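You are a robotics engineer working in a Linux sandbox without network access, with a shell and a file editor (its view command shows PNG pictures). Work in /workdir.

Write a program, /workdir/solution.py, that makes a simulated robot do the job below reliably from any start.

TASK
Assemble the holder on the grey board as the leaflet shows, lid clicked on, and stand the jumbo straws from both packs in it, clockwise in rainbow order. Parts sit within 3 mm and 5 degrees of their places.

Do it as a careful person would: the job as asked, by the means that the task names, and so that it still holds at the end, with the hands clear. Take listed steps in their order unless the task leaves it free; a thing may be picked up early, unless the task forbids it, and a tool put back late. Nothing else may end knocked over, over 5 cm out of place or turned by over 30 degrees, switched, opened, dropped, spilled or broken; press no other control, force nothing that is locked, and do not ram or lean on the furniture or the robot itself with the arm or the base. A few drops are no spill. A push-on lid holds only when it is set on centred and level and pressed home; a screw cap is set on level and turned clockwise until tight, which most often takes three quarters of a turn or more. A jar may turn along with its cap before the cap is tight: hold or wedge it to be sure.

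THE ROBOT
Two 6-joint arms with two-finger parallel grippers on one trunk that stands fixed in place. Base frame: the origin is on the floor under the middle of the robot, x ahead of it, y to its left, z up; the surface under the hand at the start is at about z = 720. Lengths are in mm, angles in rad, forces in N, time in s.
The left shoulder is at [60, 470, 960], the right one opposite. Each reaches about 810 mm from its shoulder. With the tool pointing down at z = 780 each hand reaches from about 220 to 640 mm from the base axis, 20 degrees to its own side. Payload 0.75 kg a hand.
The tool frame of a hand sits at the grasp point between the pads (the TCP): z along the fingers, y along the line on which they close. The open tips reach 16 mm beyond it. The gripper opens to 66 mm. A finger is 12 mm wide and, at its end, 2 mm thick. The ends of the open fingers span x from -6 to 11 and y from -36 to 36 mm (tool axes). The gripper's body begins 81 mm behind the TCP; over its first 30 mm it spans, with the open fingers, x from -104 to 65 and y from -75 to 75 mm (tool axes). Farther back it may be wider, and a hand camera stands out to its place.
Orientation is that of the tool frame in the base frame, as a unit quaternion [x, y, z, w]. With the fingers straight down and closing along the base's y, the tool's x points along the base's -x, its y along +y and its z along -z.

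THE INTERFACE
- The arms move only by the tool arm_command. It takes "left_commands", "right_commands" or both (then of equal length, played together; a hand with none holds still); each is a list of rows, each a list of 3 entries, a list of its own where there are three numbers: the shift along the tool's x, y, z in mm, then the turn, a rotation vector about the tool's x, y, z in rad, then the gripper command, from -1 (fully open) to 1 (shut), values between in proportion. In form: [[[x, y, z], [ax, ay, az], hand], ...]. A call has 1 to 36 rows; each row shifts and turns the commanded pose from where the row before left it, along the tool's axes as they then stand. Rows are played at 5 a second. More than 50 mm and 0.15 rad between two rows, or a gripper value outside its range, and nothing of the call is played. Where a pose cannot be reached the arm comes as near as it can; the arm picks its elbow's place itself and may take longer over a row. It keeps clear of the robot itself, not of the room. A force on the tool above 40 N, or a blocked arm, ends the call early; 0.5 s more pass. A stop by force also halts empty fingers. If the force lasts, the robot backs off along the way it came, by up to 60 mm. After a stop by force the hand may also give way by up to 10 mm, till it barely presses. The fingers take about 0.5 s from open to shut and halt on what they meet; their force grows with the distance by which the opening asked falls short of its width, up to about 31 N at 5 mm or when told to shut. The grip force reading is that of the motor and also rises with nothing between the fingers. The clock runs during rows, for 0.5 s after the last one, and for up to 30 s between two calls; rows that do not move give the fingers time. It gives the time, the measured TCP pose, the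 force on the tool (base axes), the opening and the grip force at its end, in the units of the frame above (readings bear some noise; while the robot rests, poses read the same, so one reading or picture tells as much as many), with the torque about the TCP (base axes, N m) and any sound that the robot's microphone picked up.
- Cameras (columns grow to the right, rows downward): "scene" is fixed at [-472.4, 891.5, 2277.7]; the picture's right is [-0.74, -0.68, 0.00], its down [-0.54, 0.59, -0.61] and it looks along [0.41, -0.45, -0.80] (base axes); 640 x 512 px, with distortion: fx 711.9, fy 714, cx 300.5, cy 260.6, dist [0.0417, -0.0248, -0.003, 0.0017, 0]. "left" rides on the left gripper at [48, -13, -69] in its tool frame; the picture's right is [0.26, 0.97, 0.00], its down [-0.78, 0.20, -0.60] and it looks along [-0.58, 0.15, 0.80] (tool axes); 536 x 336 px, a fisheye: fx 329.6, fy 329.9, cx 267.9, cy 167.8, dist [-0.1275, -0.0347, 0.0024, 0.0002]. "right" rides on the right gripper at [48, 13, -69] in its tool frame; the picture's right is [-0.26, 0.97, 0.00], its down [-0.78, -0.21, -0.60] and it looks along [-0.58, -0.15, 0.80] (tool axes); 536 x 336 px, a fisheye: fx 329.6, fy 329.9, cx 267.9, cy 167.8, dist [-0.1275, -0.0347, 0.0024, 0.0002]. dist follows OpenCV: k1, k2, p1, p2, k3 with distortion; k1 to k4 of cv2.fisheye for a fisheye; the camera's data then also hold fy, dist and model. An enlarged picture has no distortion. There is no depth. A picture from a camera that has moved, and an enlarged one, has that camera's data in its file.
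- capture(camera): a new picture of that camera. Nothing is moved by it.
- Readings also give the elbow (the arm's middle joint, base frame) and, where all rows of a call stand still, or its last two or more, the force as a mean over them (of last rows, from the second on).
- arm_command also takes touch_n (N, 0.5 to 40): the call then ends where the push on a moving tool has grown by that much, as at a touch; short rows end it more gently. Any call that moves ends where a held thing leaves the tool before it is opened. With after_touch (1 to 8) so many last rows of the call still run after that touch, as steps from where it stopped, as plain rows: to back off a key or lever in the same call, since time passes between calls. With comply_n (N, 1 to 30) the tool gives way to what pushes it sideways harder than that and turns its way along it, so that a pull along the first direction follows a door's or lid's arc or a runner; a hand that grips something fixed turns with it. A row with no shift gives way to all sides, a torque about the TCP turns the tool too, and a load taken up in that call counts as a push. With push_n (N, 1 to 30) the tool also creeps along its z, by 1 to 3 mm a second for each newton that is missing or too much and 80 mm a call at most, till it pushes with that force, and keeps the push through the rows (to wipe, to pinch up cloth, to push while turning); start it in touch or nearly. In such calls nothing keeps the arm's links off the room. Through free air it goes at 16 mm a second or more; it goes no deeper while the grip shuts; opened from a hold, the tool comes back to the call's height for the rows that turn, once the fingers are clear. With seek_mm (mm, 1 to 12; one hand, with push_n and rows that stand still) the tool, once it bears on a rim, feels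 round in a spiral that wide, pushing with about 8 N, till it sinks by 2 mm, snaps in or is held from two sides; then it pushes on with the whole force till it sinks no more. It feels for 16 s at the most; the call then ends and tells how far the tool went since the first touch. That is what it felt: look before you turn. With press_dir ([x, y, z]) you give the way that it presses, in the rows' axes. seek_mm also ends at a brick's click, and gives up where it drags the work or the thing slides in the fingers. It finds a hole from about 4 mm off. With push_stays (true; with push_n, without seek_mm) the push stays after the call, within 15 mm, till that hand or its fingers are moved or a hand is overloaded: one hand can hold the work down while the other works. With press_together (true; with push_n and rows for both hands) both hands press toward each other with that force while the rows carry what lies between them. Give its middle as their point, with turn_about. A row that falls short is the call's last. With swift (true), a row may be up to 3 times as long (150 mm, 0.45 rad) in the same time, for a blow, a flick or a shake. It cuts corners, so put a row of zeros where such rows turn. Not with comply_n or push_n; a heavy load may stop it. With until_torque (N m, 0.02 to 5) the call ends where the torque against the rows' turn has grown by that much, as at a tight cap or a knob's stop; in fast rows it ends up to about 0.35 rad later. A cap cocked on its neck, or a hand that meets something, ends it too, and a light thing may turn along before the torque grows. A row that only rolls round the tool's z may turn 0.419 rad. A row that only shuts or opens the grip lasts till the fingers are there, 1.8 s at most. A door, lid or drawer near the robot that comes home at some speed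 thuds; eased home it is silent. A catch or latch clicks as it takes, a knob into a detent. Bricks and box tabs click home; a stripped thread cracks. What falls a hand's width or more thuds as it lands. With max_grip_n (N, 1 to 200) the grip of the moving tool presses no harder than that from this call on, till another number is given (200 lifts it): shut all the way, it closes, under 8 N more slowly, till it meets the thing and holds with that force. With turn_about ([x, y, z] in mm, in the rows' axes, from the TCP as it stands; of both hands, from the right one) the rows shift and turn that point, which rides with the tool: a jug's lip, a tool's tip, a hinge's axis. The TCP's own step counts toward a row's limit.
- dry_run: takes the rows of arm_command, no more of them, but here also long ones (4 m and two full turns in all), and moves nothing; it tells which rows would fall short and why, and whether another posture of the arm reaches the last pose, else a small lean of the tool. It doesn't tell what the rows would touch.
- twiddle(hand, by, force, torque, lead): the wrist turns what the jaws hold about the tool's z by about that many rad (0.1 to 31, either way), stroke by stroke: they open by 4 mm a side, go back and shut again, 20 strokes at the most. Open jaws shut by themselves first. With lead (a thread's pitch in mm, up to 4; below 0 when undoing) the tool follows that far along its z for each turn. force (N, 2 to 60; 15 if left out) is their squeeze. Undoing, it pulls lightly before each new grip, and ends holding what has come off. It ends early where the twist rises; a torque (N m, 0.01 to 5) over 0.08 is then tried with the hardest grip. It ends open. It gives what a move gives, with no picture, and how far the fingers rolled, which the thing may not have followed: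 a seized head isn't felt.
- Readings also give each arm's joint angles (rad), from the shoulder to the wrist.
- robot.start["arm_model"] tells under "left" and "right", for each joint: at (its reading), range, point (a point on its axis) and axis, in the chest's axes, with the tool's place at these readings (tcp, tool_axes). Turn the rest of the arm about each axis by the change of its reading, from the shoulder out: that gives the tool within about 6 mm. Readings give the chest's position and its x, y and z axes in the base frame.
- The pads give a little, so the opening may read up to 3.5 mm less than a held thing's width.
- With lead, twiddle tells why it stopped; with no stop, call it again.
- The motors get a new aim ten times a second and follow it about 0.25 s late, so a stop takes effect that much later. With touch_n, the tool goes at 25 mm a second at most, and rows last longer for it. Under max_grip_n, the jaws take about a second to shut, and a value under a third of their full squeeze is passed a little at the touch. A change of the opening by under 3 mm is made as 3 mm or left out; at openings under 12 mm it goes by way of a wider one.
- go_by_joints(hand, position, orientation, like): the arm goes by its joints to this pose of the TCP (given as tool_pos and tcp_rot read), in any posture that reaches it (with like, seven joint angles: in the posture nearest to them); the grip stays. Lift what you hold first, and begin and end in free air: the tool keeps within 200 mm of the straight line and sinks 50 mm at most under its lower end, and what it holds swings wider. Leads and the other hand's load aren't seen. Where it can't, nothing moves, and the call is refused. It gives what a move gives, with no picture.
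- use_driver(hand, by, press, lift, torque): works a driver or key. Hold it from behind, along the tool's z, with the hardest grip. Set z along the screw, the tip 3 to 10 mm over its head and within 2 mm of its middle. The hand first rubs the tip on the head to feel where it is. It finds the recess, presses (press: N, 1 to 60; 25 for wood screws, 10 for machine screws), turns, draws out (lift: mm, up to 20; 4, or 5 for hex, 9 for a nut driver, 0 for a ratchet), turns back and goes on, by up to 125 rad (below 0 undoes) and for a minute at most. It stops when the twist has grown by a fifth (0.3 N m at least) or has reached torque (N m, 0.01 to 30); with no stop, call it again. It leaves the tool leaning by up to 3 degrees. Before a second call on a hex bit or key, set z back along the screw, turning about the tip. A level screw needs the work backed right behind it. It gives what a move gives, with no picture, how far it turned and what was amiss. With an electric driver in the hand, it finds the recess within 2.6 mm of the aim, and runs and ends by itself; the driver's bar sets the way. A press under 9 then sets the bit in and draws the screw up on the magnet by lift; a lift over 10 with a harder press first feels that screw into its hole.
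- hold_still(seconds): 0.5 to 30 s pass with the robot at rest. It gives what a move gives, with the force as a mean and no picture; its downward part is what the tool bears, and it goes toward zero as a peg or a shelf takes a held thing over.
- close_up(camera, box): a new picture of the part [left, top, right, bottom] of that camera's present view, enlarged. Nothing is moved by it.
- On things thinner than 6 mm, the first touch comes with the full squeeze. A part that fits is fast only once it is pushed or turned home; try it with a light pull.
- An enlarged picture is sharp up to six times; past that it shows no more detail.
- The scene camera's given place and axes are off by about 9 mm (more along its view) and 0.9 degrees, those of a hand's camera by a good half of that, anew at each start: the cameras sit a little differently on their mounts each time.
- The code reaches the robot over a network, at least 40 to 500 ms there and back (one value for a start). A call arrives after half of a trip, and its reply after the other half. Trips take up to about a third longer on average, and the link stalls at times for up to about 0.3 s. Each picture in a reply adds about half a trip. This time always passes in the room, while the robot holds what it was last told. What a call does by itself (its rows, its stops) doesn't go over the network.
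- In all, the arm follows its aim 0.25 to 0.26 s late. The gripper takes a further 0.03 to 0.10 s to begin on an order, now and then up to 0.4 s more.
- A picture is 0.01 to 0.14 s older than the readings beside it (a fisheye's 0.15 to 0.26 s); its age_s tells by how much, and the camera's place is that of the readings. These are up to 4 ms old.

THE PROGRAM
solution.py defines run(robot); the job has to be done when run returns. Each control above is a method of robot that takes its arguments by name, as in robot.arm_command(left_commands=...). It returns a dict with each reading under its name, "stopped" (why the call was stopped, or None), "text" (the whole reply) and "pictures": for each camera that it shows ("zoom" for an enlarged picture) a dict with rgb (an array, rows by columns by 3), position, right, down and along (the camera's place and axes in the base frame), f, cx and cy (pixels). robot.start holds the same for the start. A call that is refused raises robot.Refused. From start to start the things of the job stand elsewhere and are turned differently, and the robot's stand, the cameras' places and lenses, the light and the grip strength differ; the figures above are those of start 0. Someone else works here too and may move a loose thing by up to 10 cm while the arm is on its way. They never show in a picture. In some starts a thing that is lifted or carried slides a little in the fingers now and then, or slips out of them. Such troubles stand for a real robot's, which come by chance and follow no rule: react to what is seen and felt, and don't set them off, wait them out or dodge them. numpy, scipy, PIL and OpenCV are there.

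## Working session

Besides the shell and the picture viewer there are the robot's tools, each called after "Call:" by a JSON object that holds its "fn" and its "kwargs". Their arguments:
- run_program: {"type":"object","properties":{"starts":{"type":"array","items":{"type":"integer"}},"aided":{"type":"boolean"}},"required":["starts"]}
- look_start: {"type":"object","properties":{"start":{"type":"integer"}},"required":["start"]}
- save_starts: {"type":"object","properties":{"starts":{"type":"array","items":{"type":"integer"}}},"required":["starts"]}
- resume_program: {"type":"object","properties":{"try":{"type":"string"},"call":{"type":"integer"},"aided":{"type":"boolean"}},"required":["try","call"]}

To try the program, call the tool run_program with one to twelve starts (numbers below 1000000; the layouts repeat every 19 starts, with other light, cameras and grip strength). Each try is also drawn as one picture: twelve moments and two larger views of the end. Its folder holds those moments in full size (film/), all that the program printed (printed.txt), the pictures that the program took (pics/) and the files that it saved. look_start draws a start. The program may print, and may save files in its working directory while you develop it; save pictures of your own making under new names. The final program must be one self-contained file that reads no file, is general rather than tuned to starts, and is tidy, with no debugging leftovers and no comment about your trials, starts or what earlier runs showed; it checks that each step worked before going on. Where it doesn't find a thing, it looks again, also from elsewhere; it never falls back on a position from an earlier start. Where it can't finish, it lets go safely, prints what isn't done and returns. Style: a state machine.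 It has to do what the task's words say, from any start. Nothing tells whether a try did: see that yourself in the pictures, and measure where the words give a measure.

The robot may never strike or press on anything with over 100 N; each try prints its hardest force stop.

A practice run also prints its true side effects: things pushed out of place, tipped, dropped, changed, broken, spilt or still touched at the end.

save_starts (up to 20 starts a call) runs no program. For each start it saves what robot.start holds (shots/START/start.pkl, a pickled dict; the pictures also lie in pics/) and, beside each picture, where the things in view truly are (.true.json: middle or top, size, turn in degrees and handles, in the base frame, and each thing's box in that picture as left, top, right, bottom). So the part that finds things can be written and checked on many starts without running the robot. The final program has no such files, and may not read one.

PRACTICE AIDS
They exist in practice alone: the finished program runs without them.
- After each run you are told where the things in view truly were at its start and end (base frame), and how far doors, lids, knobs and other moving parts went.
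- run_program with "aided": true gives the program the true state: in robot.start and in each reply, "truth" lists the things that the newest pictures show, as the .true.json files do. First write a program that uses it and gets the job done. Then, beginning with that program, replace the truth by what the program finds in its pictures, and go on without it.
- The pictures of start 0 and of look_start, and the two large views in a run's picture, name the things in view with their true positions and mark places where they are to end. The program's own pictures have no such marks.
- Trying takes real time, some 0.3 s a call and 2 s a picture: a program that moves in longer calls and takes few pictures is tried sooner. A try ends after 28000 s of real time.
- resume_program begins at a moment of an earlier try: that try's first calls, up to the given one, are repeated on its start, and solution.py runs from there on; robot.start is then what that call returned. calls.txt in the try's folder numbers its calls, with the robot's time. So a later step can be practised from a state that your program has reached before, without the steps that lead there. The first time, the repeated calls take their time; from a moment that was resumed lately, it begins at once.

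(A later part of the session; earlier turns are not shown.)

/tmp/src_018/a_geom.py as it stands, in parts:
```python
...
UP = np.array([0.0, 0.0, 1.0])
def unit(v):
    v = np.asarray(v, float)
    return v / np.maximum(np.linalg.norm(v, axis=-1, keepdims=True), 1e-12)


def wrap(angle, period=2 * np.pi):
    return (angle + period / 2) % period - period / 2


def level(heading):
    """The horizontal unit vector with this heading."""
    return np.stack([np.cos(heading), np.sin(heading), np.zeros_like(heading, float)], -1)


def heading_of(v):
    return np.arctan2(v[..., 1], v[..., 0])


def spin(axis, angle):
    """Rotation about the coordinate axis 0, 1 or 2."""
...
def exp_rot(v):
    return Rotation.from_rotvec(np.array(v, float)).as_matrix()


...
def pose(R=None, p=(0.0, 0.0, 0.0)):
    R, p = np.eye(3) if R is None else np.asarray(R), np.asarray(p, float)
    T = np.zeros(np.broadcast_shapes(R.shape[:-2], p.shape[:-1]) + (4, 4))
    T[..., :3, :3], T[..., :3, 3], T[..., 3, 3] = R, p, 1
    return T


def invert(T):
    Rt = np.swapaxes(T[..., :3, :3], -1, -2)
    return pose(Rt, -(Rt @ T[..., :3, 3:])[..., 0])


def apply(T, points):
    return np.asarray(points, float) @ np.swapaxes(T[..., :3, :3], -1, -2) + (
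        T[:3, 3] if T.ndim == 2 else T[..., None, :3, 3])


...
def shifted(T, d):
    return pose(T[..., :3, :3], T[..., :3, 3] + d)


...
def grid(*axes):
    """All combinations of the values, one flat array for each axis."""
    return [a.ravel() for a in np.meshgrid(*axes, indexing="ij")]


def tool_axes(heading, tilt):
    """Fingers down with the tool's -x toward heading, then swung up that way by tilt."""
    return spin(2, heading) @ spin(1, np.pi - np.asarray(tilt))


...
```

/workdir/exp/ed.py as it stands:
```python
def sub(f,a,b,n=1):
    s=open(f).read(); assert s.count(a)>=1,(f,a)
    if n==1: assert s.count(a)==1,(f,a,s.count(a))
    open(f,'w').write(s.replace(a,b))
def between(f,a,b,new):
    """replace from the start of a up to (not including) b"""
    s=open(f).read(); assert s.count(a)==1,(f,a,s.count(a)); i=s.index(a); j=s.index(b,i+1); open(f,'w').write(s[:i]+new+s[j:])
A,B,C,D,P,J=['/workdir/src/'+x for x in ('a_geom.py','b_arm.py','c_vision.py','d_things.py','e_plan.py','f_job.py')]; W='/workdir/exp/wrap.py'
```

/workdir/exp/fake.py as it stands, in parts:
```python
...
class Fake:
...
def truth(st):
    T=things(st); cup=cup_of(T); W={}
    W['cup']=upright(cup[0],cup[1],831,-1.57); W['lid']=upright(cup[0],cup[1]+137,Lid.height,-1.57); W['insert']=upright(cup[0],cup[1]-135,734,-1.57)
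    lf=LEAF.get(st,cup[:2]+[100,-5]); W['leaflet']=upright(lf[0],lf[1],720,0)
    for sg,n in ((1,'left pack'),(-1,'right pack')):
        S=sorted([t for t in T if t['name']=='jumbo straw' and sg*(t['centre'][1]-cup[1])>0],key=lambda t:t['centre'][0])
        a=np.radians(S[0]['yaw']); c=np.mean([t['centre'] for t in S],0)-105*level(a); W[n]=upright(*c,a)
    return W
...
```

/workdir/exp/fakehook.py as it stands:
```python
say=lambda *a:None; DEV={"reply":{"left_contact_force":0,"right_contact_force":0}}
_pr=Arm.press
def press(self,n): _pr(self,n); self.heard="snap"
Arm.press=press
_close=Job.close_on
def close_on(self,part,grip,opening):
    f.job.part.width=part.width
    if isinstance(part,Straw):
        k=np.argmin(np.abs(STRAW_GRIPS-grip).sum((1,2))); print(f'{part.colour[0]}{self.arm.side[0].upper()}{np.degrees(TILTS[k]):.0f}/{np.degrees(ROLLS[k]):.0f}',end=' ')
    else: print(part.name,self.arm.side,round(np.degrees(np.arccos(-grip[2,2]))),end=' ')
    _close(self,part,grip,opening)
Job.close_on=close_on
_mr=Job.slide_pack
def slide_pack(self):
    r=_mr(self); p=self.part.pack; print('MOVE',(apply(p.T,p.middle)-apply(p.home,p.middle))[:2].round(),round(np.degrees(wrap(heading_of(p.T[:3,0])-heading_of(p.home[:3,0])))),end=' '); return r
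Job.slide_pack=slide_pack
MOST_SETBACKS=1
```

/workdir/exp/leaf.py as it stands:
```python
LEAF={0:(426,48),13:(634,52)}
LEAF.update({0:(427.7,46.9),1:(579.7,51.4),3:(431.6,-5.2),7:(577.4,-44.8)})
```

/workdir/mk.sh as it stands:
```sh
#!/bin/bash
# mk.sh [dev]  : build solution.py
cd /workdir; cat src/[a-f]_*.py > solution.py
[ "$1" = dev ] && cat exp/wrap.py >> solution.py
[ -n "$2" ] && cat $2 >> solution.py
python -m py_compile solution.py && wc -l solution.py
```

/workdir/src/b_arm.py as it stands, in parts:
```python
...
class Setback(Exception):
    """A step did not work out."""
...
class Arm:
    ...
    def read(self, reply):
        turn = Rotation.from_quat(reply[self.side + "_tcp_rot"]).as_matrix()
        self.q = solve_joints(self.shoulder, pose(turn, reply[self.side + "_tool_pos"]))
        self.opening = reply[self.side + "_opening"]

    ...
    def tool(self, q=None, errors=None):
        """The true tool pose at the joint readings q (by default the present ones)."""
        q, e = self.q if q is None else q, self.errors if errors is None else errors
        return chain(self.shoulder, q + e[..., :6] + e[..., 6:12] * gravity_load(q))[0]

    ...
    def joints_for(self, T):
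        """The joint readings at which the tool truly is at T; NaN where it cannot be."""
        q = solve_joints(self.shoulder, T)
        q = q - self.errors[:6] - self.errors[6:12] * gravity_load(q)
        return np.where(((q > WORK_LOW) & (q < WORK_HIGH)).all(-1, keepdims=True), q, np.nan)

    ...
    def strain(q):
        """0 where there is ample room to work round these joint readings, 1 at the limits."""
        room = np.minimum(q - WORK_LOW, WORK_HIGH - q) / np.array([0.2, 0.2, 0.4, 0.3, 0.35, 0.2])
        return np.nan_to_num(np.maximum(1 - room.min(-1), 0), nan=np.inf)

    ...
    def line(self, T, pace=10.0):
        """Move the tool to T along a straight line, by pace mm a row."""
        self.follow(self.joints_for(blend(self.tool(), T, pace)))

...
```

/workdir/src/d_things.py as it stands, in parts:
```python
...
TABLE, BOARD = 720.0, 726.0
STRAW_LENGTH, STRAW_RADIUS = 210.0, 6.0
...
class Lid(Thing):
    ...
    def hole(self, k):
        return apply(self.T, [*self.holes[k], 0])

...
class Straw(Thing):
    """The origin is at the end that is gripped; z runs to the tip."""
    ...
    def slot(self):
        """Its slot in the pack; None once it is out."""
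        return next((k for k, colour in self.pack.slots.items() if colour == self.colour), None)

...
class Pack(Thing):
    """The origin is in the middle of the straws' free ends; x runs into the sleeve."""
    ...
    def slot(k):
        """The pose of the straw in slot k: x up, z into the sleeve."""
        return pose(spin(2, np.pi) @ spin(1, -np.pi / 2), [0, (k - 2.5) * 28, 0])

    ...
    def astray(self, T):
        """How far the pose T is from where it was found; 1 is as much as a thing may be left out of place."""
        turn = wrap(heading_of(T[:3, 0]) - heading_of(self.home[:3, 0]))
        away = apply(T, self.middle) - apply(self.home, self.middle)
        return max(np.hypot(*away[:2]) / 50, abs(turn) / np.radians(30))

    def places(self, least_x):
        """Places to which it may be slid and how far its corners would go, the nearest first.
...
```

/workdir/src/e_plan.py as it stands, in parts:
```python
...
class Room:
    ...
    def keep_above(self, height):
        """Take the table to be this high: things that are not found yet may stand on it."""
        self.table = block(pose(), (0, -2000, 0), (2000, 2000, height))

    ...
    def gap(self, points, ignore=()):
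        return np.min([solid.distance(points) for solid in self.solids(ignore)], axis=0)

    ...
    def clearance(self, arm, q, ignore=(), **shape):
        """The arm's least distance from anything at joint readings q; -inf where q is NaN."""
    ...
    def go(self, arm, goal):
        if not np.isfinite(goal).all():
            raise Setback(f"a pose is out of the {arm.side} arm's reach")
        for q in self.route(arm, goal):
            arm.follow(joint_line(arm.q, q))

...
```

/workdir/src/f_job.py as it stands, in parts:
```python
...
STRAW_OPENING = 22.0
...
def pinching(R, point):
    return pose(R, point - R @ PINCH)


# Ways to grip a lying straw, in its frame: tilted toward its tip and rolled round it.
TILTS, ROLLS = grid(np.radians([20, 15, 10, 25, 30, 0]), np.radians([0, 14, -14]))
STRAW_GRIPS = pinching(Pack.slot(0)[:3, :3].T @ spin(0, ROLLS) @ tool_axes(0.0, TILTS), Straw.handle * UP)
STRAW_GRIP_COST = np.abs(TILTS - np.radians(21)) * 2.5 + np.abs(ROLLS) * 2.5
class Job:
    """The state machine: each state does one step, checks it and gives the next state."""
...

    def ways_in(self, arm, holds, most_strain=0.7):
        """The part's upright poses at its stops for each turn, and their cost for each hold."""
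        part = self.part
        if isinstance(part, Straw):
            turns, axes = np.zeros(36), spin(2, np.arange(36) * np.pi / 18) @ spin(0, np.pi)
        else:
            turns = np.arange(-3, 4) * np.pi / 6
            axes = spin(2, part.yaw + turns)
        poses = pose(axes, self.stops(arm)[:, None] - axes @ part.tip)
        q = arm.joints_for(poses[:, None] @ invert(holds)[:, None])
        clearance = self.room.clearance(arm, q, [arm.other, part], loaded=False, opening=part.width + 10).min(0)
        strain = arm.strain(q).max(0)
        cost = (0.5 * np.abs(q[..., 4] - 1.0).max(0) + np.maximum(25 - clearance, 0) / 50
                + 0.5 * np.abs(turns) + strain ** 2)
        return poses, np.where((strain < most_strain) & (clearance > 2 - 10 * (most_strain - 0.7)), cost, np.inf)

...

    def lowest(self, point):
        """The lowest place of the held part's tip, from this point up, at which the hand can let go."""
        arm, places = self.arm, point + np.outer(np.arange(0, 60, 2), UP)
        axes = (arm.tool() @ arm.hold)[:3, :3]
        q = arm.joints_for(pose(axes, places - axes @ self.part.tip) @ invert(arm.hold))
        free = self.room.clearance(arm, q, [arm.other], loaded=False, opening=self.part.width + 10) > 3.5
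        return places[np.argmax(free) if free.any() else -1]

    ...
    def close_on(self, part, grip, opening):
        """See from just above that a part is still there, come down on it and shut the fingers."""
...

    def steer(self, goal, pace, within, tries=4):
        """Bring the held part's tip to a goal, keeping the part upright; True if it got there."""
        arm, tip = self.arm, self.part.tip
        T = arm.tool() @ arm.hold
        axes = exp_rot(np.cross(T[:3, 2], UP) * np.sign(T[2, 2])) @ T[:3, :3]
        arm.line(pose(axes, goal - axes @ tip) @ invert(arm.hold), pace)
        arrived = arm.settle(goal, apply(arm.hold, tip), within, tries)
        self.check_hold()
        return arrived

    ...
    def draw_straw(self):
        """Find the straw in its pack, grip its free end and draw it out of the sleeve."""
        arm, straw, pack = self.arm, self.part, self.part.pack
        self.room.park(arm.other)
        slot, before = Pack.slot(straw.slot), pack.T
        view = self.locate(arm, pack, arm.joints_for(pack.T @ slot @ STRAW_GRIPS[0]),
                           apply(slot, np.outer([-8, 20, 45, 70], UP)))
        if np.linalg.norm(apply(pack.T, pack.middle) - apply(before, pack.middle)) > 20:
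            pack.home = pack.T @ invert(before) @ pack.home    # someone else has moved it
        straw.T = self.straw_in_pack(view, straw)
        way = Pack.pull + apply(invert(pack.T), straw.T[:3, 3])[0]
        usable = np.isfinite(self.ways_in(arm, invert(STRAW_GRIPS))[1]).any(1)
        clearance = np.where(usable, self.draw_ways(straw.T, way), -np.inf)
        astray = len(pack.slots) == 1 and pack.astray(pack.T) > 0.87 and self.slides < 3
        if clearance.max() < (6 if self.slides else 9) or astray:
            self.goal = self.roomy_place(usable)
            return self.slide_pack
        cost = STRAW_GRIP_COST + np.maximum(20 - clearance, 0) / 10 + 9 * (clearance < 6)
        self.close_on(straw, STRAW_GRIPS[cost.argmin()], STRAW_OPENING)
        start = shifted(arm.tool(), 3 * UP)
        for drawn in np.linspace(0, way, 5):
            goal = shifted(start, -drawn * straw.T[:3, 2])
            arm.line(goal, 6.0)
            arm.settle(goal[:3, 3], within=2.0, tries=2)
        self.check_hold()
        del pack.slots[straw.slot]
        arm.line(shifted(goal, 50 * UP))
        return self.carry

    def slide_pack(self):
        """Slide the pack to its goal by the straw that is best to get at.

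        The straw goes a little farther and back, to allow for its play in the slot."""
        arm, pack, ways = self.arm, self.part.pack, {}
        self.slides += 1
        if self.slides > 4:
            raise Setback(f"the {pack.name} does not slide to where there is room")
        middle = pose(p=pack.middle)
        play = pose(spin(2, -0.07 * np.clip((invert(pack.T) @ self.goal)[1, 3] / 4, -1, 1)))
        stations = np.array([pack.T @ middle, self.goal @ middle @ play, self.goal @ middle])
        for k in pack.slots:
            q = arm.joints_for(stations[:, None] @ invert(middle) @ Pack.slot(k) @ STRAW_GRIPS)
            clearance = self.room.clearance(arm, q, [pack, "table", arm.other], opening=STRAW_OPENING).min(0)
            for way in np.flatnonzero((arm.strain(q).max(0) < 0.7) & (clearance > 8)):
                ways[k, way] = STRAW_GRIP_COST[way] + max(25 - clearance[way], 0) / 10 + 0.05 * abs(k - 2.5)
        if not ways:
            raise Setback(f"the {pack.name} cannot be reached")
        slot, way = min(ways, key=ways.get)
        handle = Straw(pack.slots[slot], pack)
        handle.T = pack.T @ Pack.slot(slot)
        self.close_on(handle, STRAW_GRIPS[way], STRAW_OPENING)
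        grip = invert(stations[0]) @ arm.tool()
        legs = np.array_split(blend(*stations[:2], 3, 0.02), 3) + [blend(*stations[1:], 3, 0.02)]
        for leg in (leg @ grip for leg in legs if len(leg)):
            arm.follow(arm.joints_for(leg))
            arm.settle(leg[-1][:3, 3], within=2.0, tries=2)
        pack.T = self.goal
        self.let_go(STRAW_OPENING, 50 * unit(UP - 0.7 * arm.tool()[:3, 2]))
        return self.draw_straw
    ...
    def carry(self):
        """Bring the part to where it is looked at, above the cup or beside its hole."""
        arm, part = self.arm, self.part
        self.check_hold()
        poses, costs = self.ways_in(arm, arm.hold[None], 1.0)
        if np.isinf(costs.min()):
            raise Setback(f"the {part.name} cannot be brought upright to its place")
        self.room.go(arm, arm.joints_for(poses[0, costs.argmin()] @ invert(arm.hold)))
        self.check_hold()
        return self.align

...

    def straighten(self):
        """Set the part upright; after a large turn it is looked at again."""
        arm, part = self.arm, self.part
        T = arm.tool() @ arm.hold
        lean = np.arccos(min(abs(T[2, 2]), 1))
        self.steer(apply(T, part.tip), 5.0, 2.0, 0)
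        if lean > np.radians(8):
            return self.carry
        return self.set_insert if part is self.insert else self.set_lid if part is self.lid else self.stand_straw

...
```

```bash
cd /workdir && sed -i "s/cup\[1\]+137,747/cup[1]+137,Lid.height/; s/cup\[1\]-135,737/cup[1]-135,734/" exp/fake.py && cat > /tmp/t6.py <<'E'
import sys; sys.argv=['x']
exec(open('/workdir/exp/fake.py').read())
for st in (13,):
    W=truth(st); f=Fake(st); job=f.job=Job(f)
    job.lid.T=shifted(W['cup'],[0,0,15]); job.lid.height=846; job.lid.straws={(3-k)%12:'red' for k in range(11)}; job.leaflet.T=W['leaflet']; job.room.keep_above(BOARD)
    pack=job.packs[1]; pack.T=pack.home=W['right pack']; pack.slots={4:'purple'}; job.part=Straw('purple',pack); job.arm=arm=job.right; job.front=W['cup'][0,3]-100
    print(W['cup'][:3,3],W['leaflet'][:3,3],pack.T[:3,3],np.degrees(heading_of(pack.T[:3,0])))
    print(np.degrees(TILTS[::3]))
    for ms in (.7,.85,1): print(ms,np.isfinite(job.ways_in(job.arm,invert(STRAW_GRIPS),ms)[1]).any(1).reshape(-1,3)[:,0].astype(int))
    for T,e in pack.places(job.front+65):
        if pack.astray(T)<.81 and pack.astray(T)>.7:
            S=T@Pack.slot(4); out=shifted(S,-Pack.pull*S[:3,2]); stations=np.array([shifted(S,50*UP),S,out,shifted(out,50*UP)])
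            q=arm.joints_for(stations[:,None]@STRAW_GRIPS); c=job.room.clearance(arm,q,[pack,'table',arm.other],opening=22).min(0); s=arm.strain(q).max(0)
            if c.max()>12: print('  ',(apply(T,pack.middle)-apply(pack.home,pack.middle))[:2],round(np.degrees(wrap(heading_of(T[:3,0])-heading_of(pack.home[:3,0])))),c.reshape(-1,3).max(1).round(),s.reshape(-1,3).min(1).round(2))
E
python /tmp/t6.py 2>&1 | head -24
```

```text
[509.  66. 831.] [634.  52. 720.] [ 600.7 -196.6  737. ] -107.0
[20. 15. 10. 25. 30.  0.]
0.7 [0 0 0 0 0 0]
0.85 [0 0 1 0 0 0]
1 [0 1 1 0 0 0]
   [-30. -20.] 20 [-inf -inf -inf -inf -inf  51.] [inf inf inf inf inf 0.7]
   [-20. -30.] 20 [-inf -inf -inf -inf -inf  42.] [inf inf inf inf inf 0.8]
   [-10. -10.] 24 [-inf -inf -inf -inf -inf  47.] [inf inf inf inf inf 0.9]
   [-40.   0.] 20 [-inf -inf -inf -inf -inf  46.] [inf inf inf inf inf 0.8]
   [-20.   0.] 24 [-inf -inf -inf -inf -inf  45.] [inf inf inf inf inf 0.9]
   [-10. -20.] 24 [-inf -inf -inf -inf -inf  47.] [inf inf inf inf inf 0.8]
   [-20. -10.] 24 [-inf -inf -inf -inf -inf  55.] [inf inf inf inf inf 0.7]
   [-20. -20.] 24 [-inf -inf -inf -inf -inf  56.] [inf inf inf inf inf 0.6]
   [  0. -30.] 24 [-inf -inf -inf -inf -inf  37.] [inf inf inf inf inf 0.8]
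   [-10. -30.] 24 [-inf -inf -inf -inf -inf  47.] [inf inf inf inf inf 0.6]
   [-30.   0.] 24 [-inf -inf -inf -inf -inf  43.] [inf inf inf inf inf 0.7]
   [-30. -10.] 24 [-inf -inf -inf -inf -inf  53.] [inf inf inf inf inf 0.6]
   [-30.  10.] 24 [-inf -inf -inf -inf -inf  33.] [inf inf inf inf inf 0.9]
   [-30. -20.] 24 [-inf -inf  48. -inf -inf  62.] [inf inf 0.9 inf inf 0.4]
   [-20. -30.] 24 [-inf -inf  57. -inf -inf  56.] [inf inf 1.  inf inf 0.5]
   [  0. -40.] 24 [-inf -inf -inf -inf -inf  37.] [inf inf inf inf inf 0.7]
   [-40.   0.] 24 [-inf -inf -inf -inf -inf  41.] [inf inf inf inf inf 0.5]
```

```bash
cd /workdir && cat > /tmp/t6.py <<'E'
import sys; sys.argv=['x']
exec(open('/workdir/exp/fake.py').read())
TILTS,ROLLS=grid(np.radians([0,5,10,15,20,25,30]),np.radians([0]))
G=pinching(Pack.slot(0)[:3,:3].T@spin(0,ROLLS)@tool_axes(0.0,TILTS),Straw.handle*UP)
for st in (13,1):
  W=truth(st); f=Fake(st); job=f.job=Job(f); arm=job.right
  c=shifted(W['cup'],[0,0,15])[:3,3]; out=level(np.radians(30)); hole=c+36*out
  for name,tip,lean in (('look',hole+32*out+35*UP,0),('look lean6',hole+32*out+35*UP,6),('look lean9 low',hole+32*out+20*UP,9),('over',hole+7*UP,0),('in',hole-70*UP,0)):
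    axes=exp_rot(np.cross(out,UP)*np.radians(lean))@spin(2,np.arange(72)*np.pi/36)@spin(0,np.pi)
    P=pose(axes,tip-axes@Straw.tip); q=arm.joints_for(P[None]@G[:,None])
    print(st,name,arm.strain(q).min(1).round(2).tolist())
E
python /tmp/t6.py; cat > /tmp/t7.py <<'E'
import re,glob,numpy as np
for f in sorted(glob.glob('/workdir/runs/018*/log.txt')):
    L=open(f).read().split('\n'); out=[]
    for i,l in enumerate(L):
        if '== align' in l and 'straw' in l and any('draw_straw' in x for x in L[i-16:i]):
            t=[x for x in L[i:i+5] if 'track' in x and 'straw' in x and 'ok' in x]
            h=[x for x in L[i:i+12] if 'hold [' in x]
            if h: out.append(re.sub(r'\s+',' ',h[0].split('hold')[1].split('open')[0]))
    print(f[-16:-8],' | '.join(out)[:520])
E
python /tmp/t7.py
```

```text
13 look [0.45, 0.47, 0.59, 0.63, inf, inf, inf]
13 look lean6 [0.08, 0.04, 0.13, 0.29, 0.29, 0.4, 0.63]
13 look lean9 low [0.08, 0.0, 0.0, 0.06, 0.1, 0.23, 0.28]
13 over [0.0, 0.0, 0.0, 0.08, 0.18, 0.24, 0.51]
13 in [0.18, 0.0, 0.0, 0.0, 0.01, 0.12, 0.19]
1 look [0.0, 0.0, 0.05, 0.19, 0.25, 0.34, 0.83]
1 look lean6 [0.0, 0.0, 0.0, 0.0, 0.0, 0.0, 0.05]
1 look lean9 low [0.0, 0.0, 0.0, 0.0, 0.0, 0.0, 0.0]
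1 over [0.0, 0.0, 0.0, 0.0, 0.0, 0.0, 0.0]
1 in [0.0, 0.0, 0.0, 0.0, 0.0, 0.0, 0.0]
8_start0  [15.5 -1.1 2.9] r[ 103.9 0.3 -146.8]  |  [14.2 -1.2 1.9] r[-103.7 0.3 146.7]  |  [14.5 -2.6 5. ] r[ 109. -13.4 -129.1]  |  [15. -0.6 7.6] r[-119.9 -14.6 119.6]  |  [13.4 -0.6 0.9] r[-102.3 0. 147.9]  |  [15. -1.6 1.1] r[-103.5 1.1 146.6]  |  [14.2 -0.2 0.2] r[-104. 0. 146.9]  |  [16.4 -0.4 2.3] r[ 96.3 -11.9 -138.4] 
8_start1  [14.4 0.1 7.5] r[-124.8 0.3 129.5]  |  [15.3 0.3 3.3] r[-115.6 0.5 137.6]  |  [15.5 -0.7 6.2] r[ 126.9 0. -127.6]  |  [14.6 -0.7 8.6] r[-119. -14.4 119.4]  |  [13.4 -0.3 0.8] r[ 102.8 0. -147.6]  |  [15.2 -0.9 8. ] r[-127.2 0.5 127.2]  |  [17.7 -1. 7.5] r[-126.7 -0.1 127. ]  |  [14.8 -0.1 3.8] r[-103.5 1.5 146.6]  |  [15.1 -1.6 1.3] r[-102.5 0.8 147.5]  |  [14.5 0.5 1.6] r[-96.3 -11.1 137. ]  |  [11.9 -0.3 2.2] r[-101.9 0.3 148.3]  |  [15.5 -2. 5. ] r[-95.9 -11.2 137.3] 
8_start3  [13.2 -1.2 1.2] r[-98.7 0.4 150.4]  |  [14.7 -0.6 5. ] r[ 103.9 0.1 -147. ]  |  [13.5 -0.9 0.7] r[ 97.2 -12.4 -137.4]  |  [15.6 -0.6 4.3] r[-108.8 -13.9 128.7]  |  [14.2 -0.1 -0.3] r[ 103.8 0.3 -146.9]  |  [13.8 0.3 1.6] r[-102.6 -0.8 147.8]  |  [14.1 -1.8 0.8] r[-103.6 0.3 147.1]  |  [15.3 -0.6 -0.1] r[ 102.9 -0.3 -147.5]  |  [14.5 -1.6 0.9] r[ 96.6 -12.7 -137.6]  |  [14.7 0. 0.9] r[ 103. 1.3 -147.4]  |  [12.3 -0.2 0.3] r[ 103.5 0.2 -146.9]  |  [14.6 0.6 2.5] r[ 102.9 1.4 -147.3] 
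8_start7  [15. 1.1 5.4] r[ 127.2 -0.2 -126.9]  |  [15.4 0.6 3.1] r[-103.7 0.6 147.1]  |  [12.6 0.1 5.1] r[ 108.4 -13.7 -129.2]  |  [13.2 0.2 3.2] r[-96.4 -12.2 137.2]  |  [18. 0.1 0.2] r[ 102.6 0.3 -147.5]  |  [13.5 0.3 4. ] r[ 103.5 -1.1 -147.1]  |  [14.4 0.1 7.9] r[-123.3 0.3 130.8] 
```

```bash
cd /workdir && cat > /tmp/e.py <<'E'
exec(open('/workdir/exp/ed.py').read())
between(J,'    def ways_in(','    def lowest(','''    def ways_in(self, arm, holds, slack=0.0):
        """The part's poses at its stops for each turn about its axis, and their cost for each hold."""
        part, stops = self.part, self.stops(arm)
        if isinstance(part, Straw):
            # Beside its hole a straw leans, so that the arm need not reach so far.
            leans = exp_rot(np.outer([0.1, 0, 0], unit(np.cross(stops[0] - stops[1], UP))))
            turns, axes = np.zeros(36), leans[:, None] @ spin(2, np.arange(36) * np.pi / 18) @ spin(0, np.pi)
        else:
            turns = np.arange(-3, 4) * np.pi / 6
            axes = spin(2, part.yaw + turns)
        poses = pose(axes, stops[:, None] - axes @ part.tip)
        q = arm.joints_for(poses[:, None] @ invert(holds)[:, None])
        clearance = self.room.clearance(arm, q, [arm.other, part], loaded=False, opening=part.width + 10).min(0)
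        cost = 0.5 * np.abs(q[..., 4] - 1.0).max(0) + np.maximum(25 - clearance, 0) / 50 + 0.5 * np.abs(turns)
        return poses, np.where(clearance > 2 - 30 * slack, cost + effort(arm.strain(q).max(0) - slack), np.inf)

    def plan_part_grip(self):
        """The arm, and the tool's pose in the part's frame, with which it is best taken to the cup."""
        part = self.part
        heading, tilt = grid(np.arange(12) * np.pi / 6, np.radians(np.arange(0, 46, 5)))
        grips, costs = pinching(tool_axes(heading, tilt), part.handle * UP), []
        for arm in self.arms:
            q = arm.joints_for(np.array([part.T, shifted(part.T, 50 * UP)])[:, None] @ grips)
            clearance = self.room.clearance(arm, q, [part, "table", arm.other], opening=part.width + 24).min(0)
            cost = 2 * tilt + 0.1 * np.abs(q[0, :, 5]) + np.maximum(25 - clearance, 0) / 50
            cost = np.where(clearance > 3, cost + effort(arm.strain(q).max(0)), np.inf)
            if np.isfinite(cost).any():
                cost[np.isfinite(cost)] += self.ways_in(arm, invert(grips[np.isfinite(cost)]))[1].min(1)
            costs.append(cost - 0.1 * (arm is self.arm))
        side, best = np.unravel_index(np.argmin(costs), np.shape(costs))
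        if np.isinf(costs[side][best]):
            raise Setback(f"neither arm can take the {part.name} to the cup")
        return self.arms[side], grips[best]

    def straw_grip_costs(self, stations, pack):
        """What speaks against each grip on a straw that is to pass through these poses."""
        arm, ignore = self.arm, [pack, "table", self.arm.other]
        q = arm.joints_for(stations[:, None] @ STRAW_GRIPS)
        clearance = self.room.clearance(arm, q, ignore, opening=STRAW_OPENING).min(0)
        clearance = np.minimum(clearance, self.room.gap(stations[:, :3, 3], ignore).min() - STRAW_RADIUS)
        cost = STRAW_GRIP_COST + np.maximum(19 - clearance, 0) ** 2 / 45 + effort(arm.strain(q).max(0))
        return np.where(clearance > 5, cost, np.inf)

    def draw_costs(self, T, way=Pack.pull):
        """What speaks against each grip for drawing a straw that lies at T by so many mm."""
        out = shifted(T, -way * T[:3, 2])
        return self.straw_grip_costs(
            np.array([shifted(T, 50 * UP), T, (T + out) / 2, out, shifted(out, 50 * UP)]), self.part.pack)

    def carry_costs(self):
        """What speaks against each grip for standing the straw in its hole."""
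        costs = self.ways_in(self.arm, invert(STRAW_GRIPS))[1].min(1)
        if np.isinf(costs.min()):
            raise Setback(f"the {self.arm.side} arm does not reach the hole for the {self.part.name}")
        return costs - costs.min()

    def better_place(self, here):
        """Where to slide the pack so that the straw, and if possible the others, can be drawn clear.

        here: the cost of drawing it where it lies. Gives None if that is good enough, or the best.
        The last straw is drawn near to where the pack was found, since the pack stays there."""
        pack, carrying, best, least = self.part.pack, self.carry_costs(), None, np.inf
        others = [k for k in pack.slots if k != self.part.slot]

        def untidiness(T):
            return max(pack.astray(T) - 0.76, 0) * (3 if others else 30)

        here += untidiness(pack.T)
        for T, way in pack.places(self.front + 65) if here > 2.8 + self.slides else ():
            cost = way / 25 + untidiness(T)
            if cost < least:
                own = (self.draw_costs(T @ Pack.slot(self.part.slot)) + carrying).min()
                cost += 1.5 * own if own + untidiness(T) < here - 1 else np.inf
            if cost < least:
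                cost += sum(min(self.draw_costs(T @ Pack.slot(k)).min(), 3) for k in others) / 2
            if cost < least:
                best, least = T, cost
        return best

''')
sub(J,'''

# Ways to grip a lying''','''

def effort(strain):
    """The cost of working near the joints' limits."""
    return np.where(strain < 0.92, np.maximum(strain, 0) ** 2 + 12 * np.maximum(strain - 0.65, 0), np.inf)


# Ways to grip a lying''')
between(J,'        usable = np.isfinite(self.ways_in','        start = shifted(arm.tool(), 3','''        costs = self.draw_costs(straw.T, way) + self.carry_costs()
        self.goal = self.better_place(costs.min()) if self.slides < 4 else None
        if self.goal is not None:
            return self.slide_pack
        if np.isinf(costs.min()):
            raise Setback(f"there is no room to draw the {straw.name}")
        self.close_on(straw, STRAW_GRIPS[costs.argmin()], STRAW_OPENING)
''')
between(J,'        arm, pack, ways = self.arm, self.part.pack, {}','        handle = Straw(','''        arm, pack, middle = self.arm, self.part.pack, pose(p=Pack.middle)
        self.slides += 1
        play = pose(spin(2, -0.07 * np.clip((invert(pack.T) @ self.goal)[1, 3] / 4, -1, 1)))
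        stations = np.array([pack.T @ middle, self.goal @ middle @ play, self.goal @ middle])
        costs = {k: self.straw_grip_costs(stations @ invert(middle) @ Pack.slot(k), pack) + 0.05 * abs(k - 2.5)
                 for k in pack.slots}
        slot = min(costs, key=lambda k: costs[k].min())
        if np.isinf(costs[slot].min()):
            raise Setback(f"the {pack.name} cannot be reached")
''')
sub(J,"self.close_on(handle, STRAW_GRIPS[way], STRAW_OPENING)","self.close_on(handle, STRAW_GRIPS[costs[slot].argmin()], STRAW_OPENING)")
sub(J,'''        poses, costs = self.ways_in(arm, arm.hold[None], 1.0)''','''        poses, costs = self.ways_in(arm, arm.hold[None], slack=0.1)''')
sub(J,'''        self.room.go(arm, arm.joints_for(poses[0, costs.argmin()] @ invert(arm.hold)))
''','''        self.goal = poses[0, costs.argmin()]
        self.room.go(arm, arm.joints_for(self.goal @ invert(arm.hold)))
''')
between(J,'    def straighten','        return self.set_insert if','''    def straighten(self):
        """Bring the part to where it was meant to be; after a large turn it is looked at again."""
        arm, part = self.arm, self.part
        lean = np.arccos(min((arm.tool() @ arm.hold)[:3, 2] @ self.goal[:3, 2], 1))
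        if lean > np.radians(8):
            return self.carry
        self.steer(apply(self.goal, part.tip), 5.0, 2.0, 0, self.goal[:3, 2])
''')
between(J,'    def steer(','        arm.line(pose(axes, goal','''    def steer(self, goal, pace, within, tries=4, axis=None):
        """Bring the held part's tip to a goal, with its axis upright or as given; True if it got there."""
        arm, tip = self.arm, self.part.tip
        T = arm.tool() @ arm.hold
        axes = exp_rot(np.cross(T[:3, 2], UP * np.sign(T[2, 2]) if axis is None else axis)) @ T[:3, :3]
''')
E
python /tmp/e.py && ./mk.sh dev; export OMP_NUM_THREADS=1; cat > fk.sh <<'E'
#!/bin/bash
cd /workdir; export OMP_NUM_THREADS=1
python exp/fake.py 1 13 0 2 3 4 5 6 7 8 > /tmp/f1.txt 2>&1 &
python exp/fake.py 12 9 10 11 14 15 16 17 18 > /tmp/f2.txt 2>&1; wait; cat /tmp/f1.txt /tmp/f2.txt | grep -v "^Setback" | sed 's/\([a-z][LR]\)20\/0 /./g' | cut -c1-330 | paste - - | sed 's/calls.*rows//'
E
chmod +x fk.sh; ./fk.sh
```

```text
1845 solution.py
insert right 30 lid left 5 rL0/0 gR10/0 MOVE [-30. -30.] 28 .oL0/0 oR10/14 .yR15/0 gL0/0 .bL0/0 .pL15/0 pR20/14 MOVE [-30. -20.] 24 pR15/14 Done.	1 708  30 s
insert right 40 lid left 10 rL15/0 gR0/0 MOVE [-40. -30.] 32 .oL10/0 oR10/14 .yR15/0 gL10/0 .bL10/-14 ..pR20/14 MOVE [-40. -20.] 28 pR15/14 Done.	13 708  30 s
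insert left 10 lid left 0 ..MOVE [-30. -10.] 24 ..MOVE [-20.   0.] -8 .oR20/14 yL20/14 ..gR20/-14 bL20/-14 ...Done.	0 713  35 s
insert left 30 lid left 5 rL15/-14 .oL0/0 oR10/14 .yR10/0 gL0/0 .bL0/-14 ..pR15/14 Done.	2 672  19 s
insert right 0 lid left 0 .rR0/0 .MOVE [-10.   0.] -8 ..MOVE [-30. -20.] 24 .yL20/14 ..gR15/-14 bL20/-14 ...Done.	3 713  32 s
insert right 15 lid left 30 rL0/-14 rR15/0 .MOVE [-30.  20.] -24 oL15/0 .MOVE [-20. -20.] 16 .....bL20/-14 ...Done.	4 713  24 s
insert right 20 lid left 0 .rR15/0 ..MOVE [-30. -20.] 20 .........Done.	5 689  25 s
insert right 0 lid left 0 ..MOVE [-30. -20.] 20 ..MOVE [-20.  20.] -12 ..MOVE [-40. -20.] 28 oR20/14 yL20/14 ...MOVE [-30. -20.] 20 .bL20/-14 ..pR20/14 Done.	6 750  47 s
insert right 10 lid left 25 rL0/0 .oL0/-14 oR20/14 yL15/0 .gL0/0 ..MOVE [-20.  30.] -20 ....Done.	7 691  23 s
insert left 10 lid left 0 .rR10/0 ..MOVE [-30. -20.] 24 .........Done.	8 691  26 s
insert right 0 lid left 20 rL0/0 gR25/14 MOVE [-30. -20.] 24 ..MOVE [-20.  30.] -20 ..MOVE [-60. -30.] 32 .....bL15/0 ..pR0/14 MOVE [-30. -20.] 24 pR20/14 Done.	12 744  43 s
insert right 0 lid left 0 rL15/0 rR0/-14 .MOVE [-20.   0.] -12 ..yL20/14 ...MOVE [ 0. -0.] -16 .bL20/-14 ..pR20/14 Done.	9 712  32 s
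insert left 0 lid left 0 .MOVE [-20.  20.] -12 .rR0/0 oL15/-14 bR10/14 MOVE [-30. -40.] 24 oR15/14 yL20/14 ...MOVE [-10. -30.] 12 .bL10/0 MOVE [-30.  20.] -16 bL20/-14 .pL20/14 pR0/14 MOVE [-20. -30.] 16 pR20/14 Done.	10 769  48 s
insert right 0 lid left 0 rL15/0 MOVE [-20.  20.] -20 .rR0/0 oL15/0 .MOVE [-30. -30.] 16 .yL20/14 ...MOVE [-10. -30.] 8 gR20/-14 bL10/0 MOVE [-30.  20.] -24 bL20/-14 .pL20/14 pR20/14 Done.	11 750  47 s
insert right 0 lid left 20 ..oL15/-14 .MOVE [-40. -10.] 24 oR25/0 ..gL15/0 ..MOVE [-10.  20.] -12 ....Done.	14 710  28 s
insert right 25 lid left 10 rL20/-14 rR15/0 .MOVE [-30.   0.] -16 ..MOVE [-20. -20.] 20 .....bL20/-14 ...Done.	15 709  27 s
insert right 0 lid right 10 .MOVE [-30.  20.] -16 .rR10/-14 oL15/0 bR15/0 MOVE [-20. -30.] 16 .yL20/14 ...MOVE [-10. -30.] 8 gR20/-14 .MOVE [-30.  20.] -24 ..pL20/14 MOVE [-30.  20.] -16 .pR15/0 Done.	16 771  50 s
insert right 20 lid left 15 rL15/-14 rR10/0 .MOVE [-20.  20.] -20 ..MOVE [-30. -20.] 20 .....bL15/0 ...Done.	17 708  26 s
insert left 0 lid left 0 .rR0/0 .gR15/0 MOVE [-20. -30.] 20 oR20/14 yL20/14 ...MOVE [-20. -30.] 12 gR20/-14 bL20/-14 ..pR20/14 Done.	18 714  34 s
```

```bash
cd /workdir && ./mk.sh dev && rm -rf /tmp/src_019 && cp -r src /tmp/src_019
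```

```text
1845 solution.py
```

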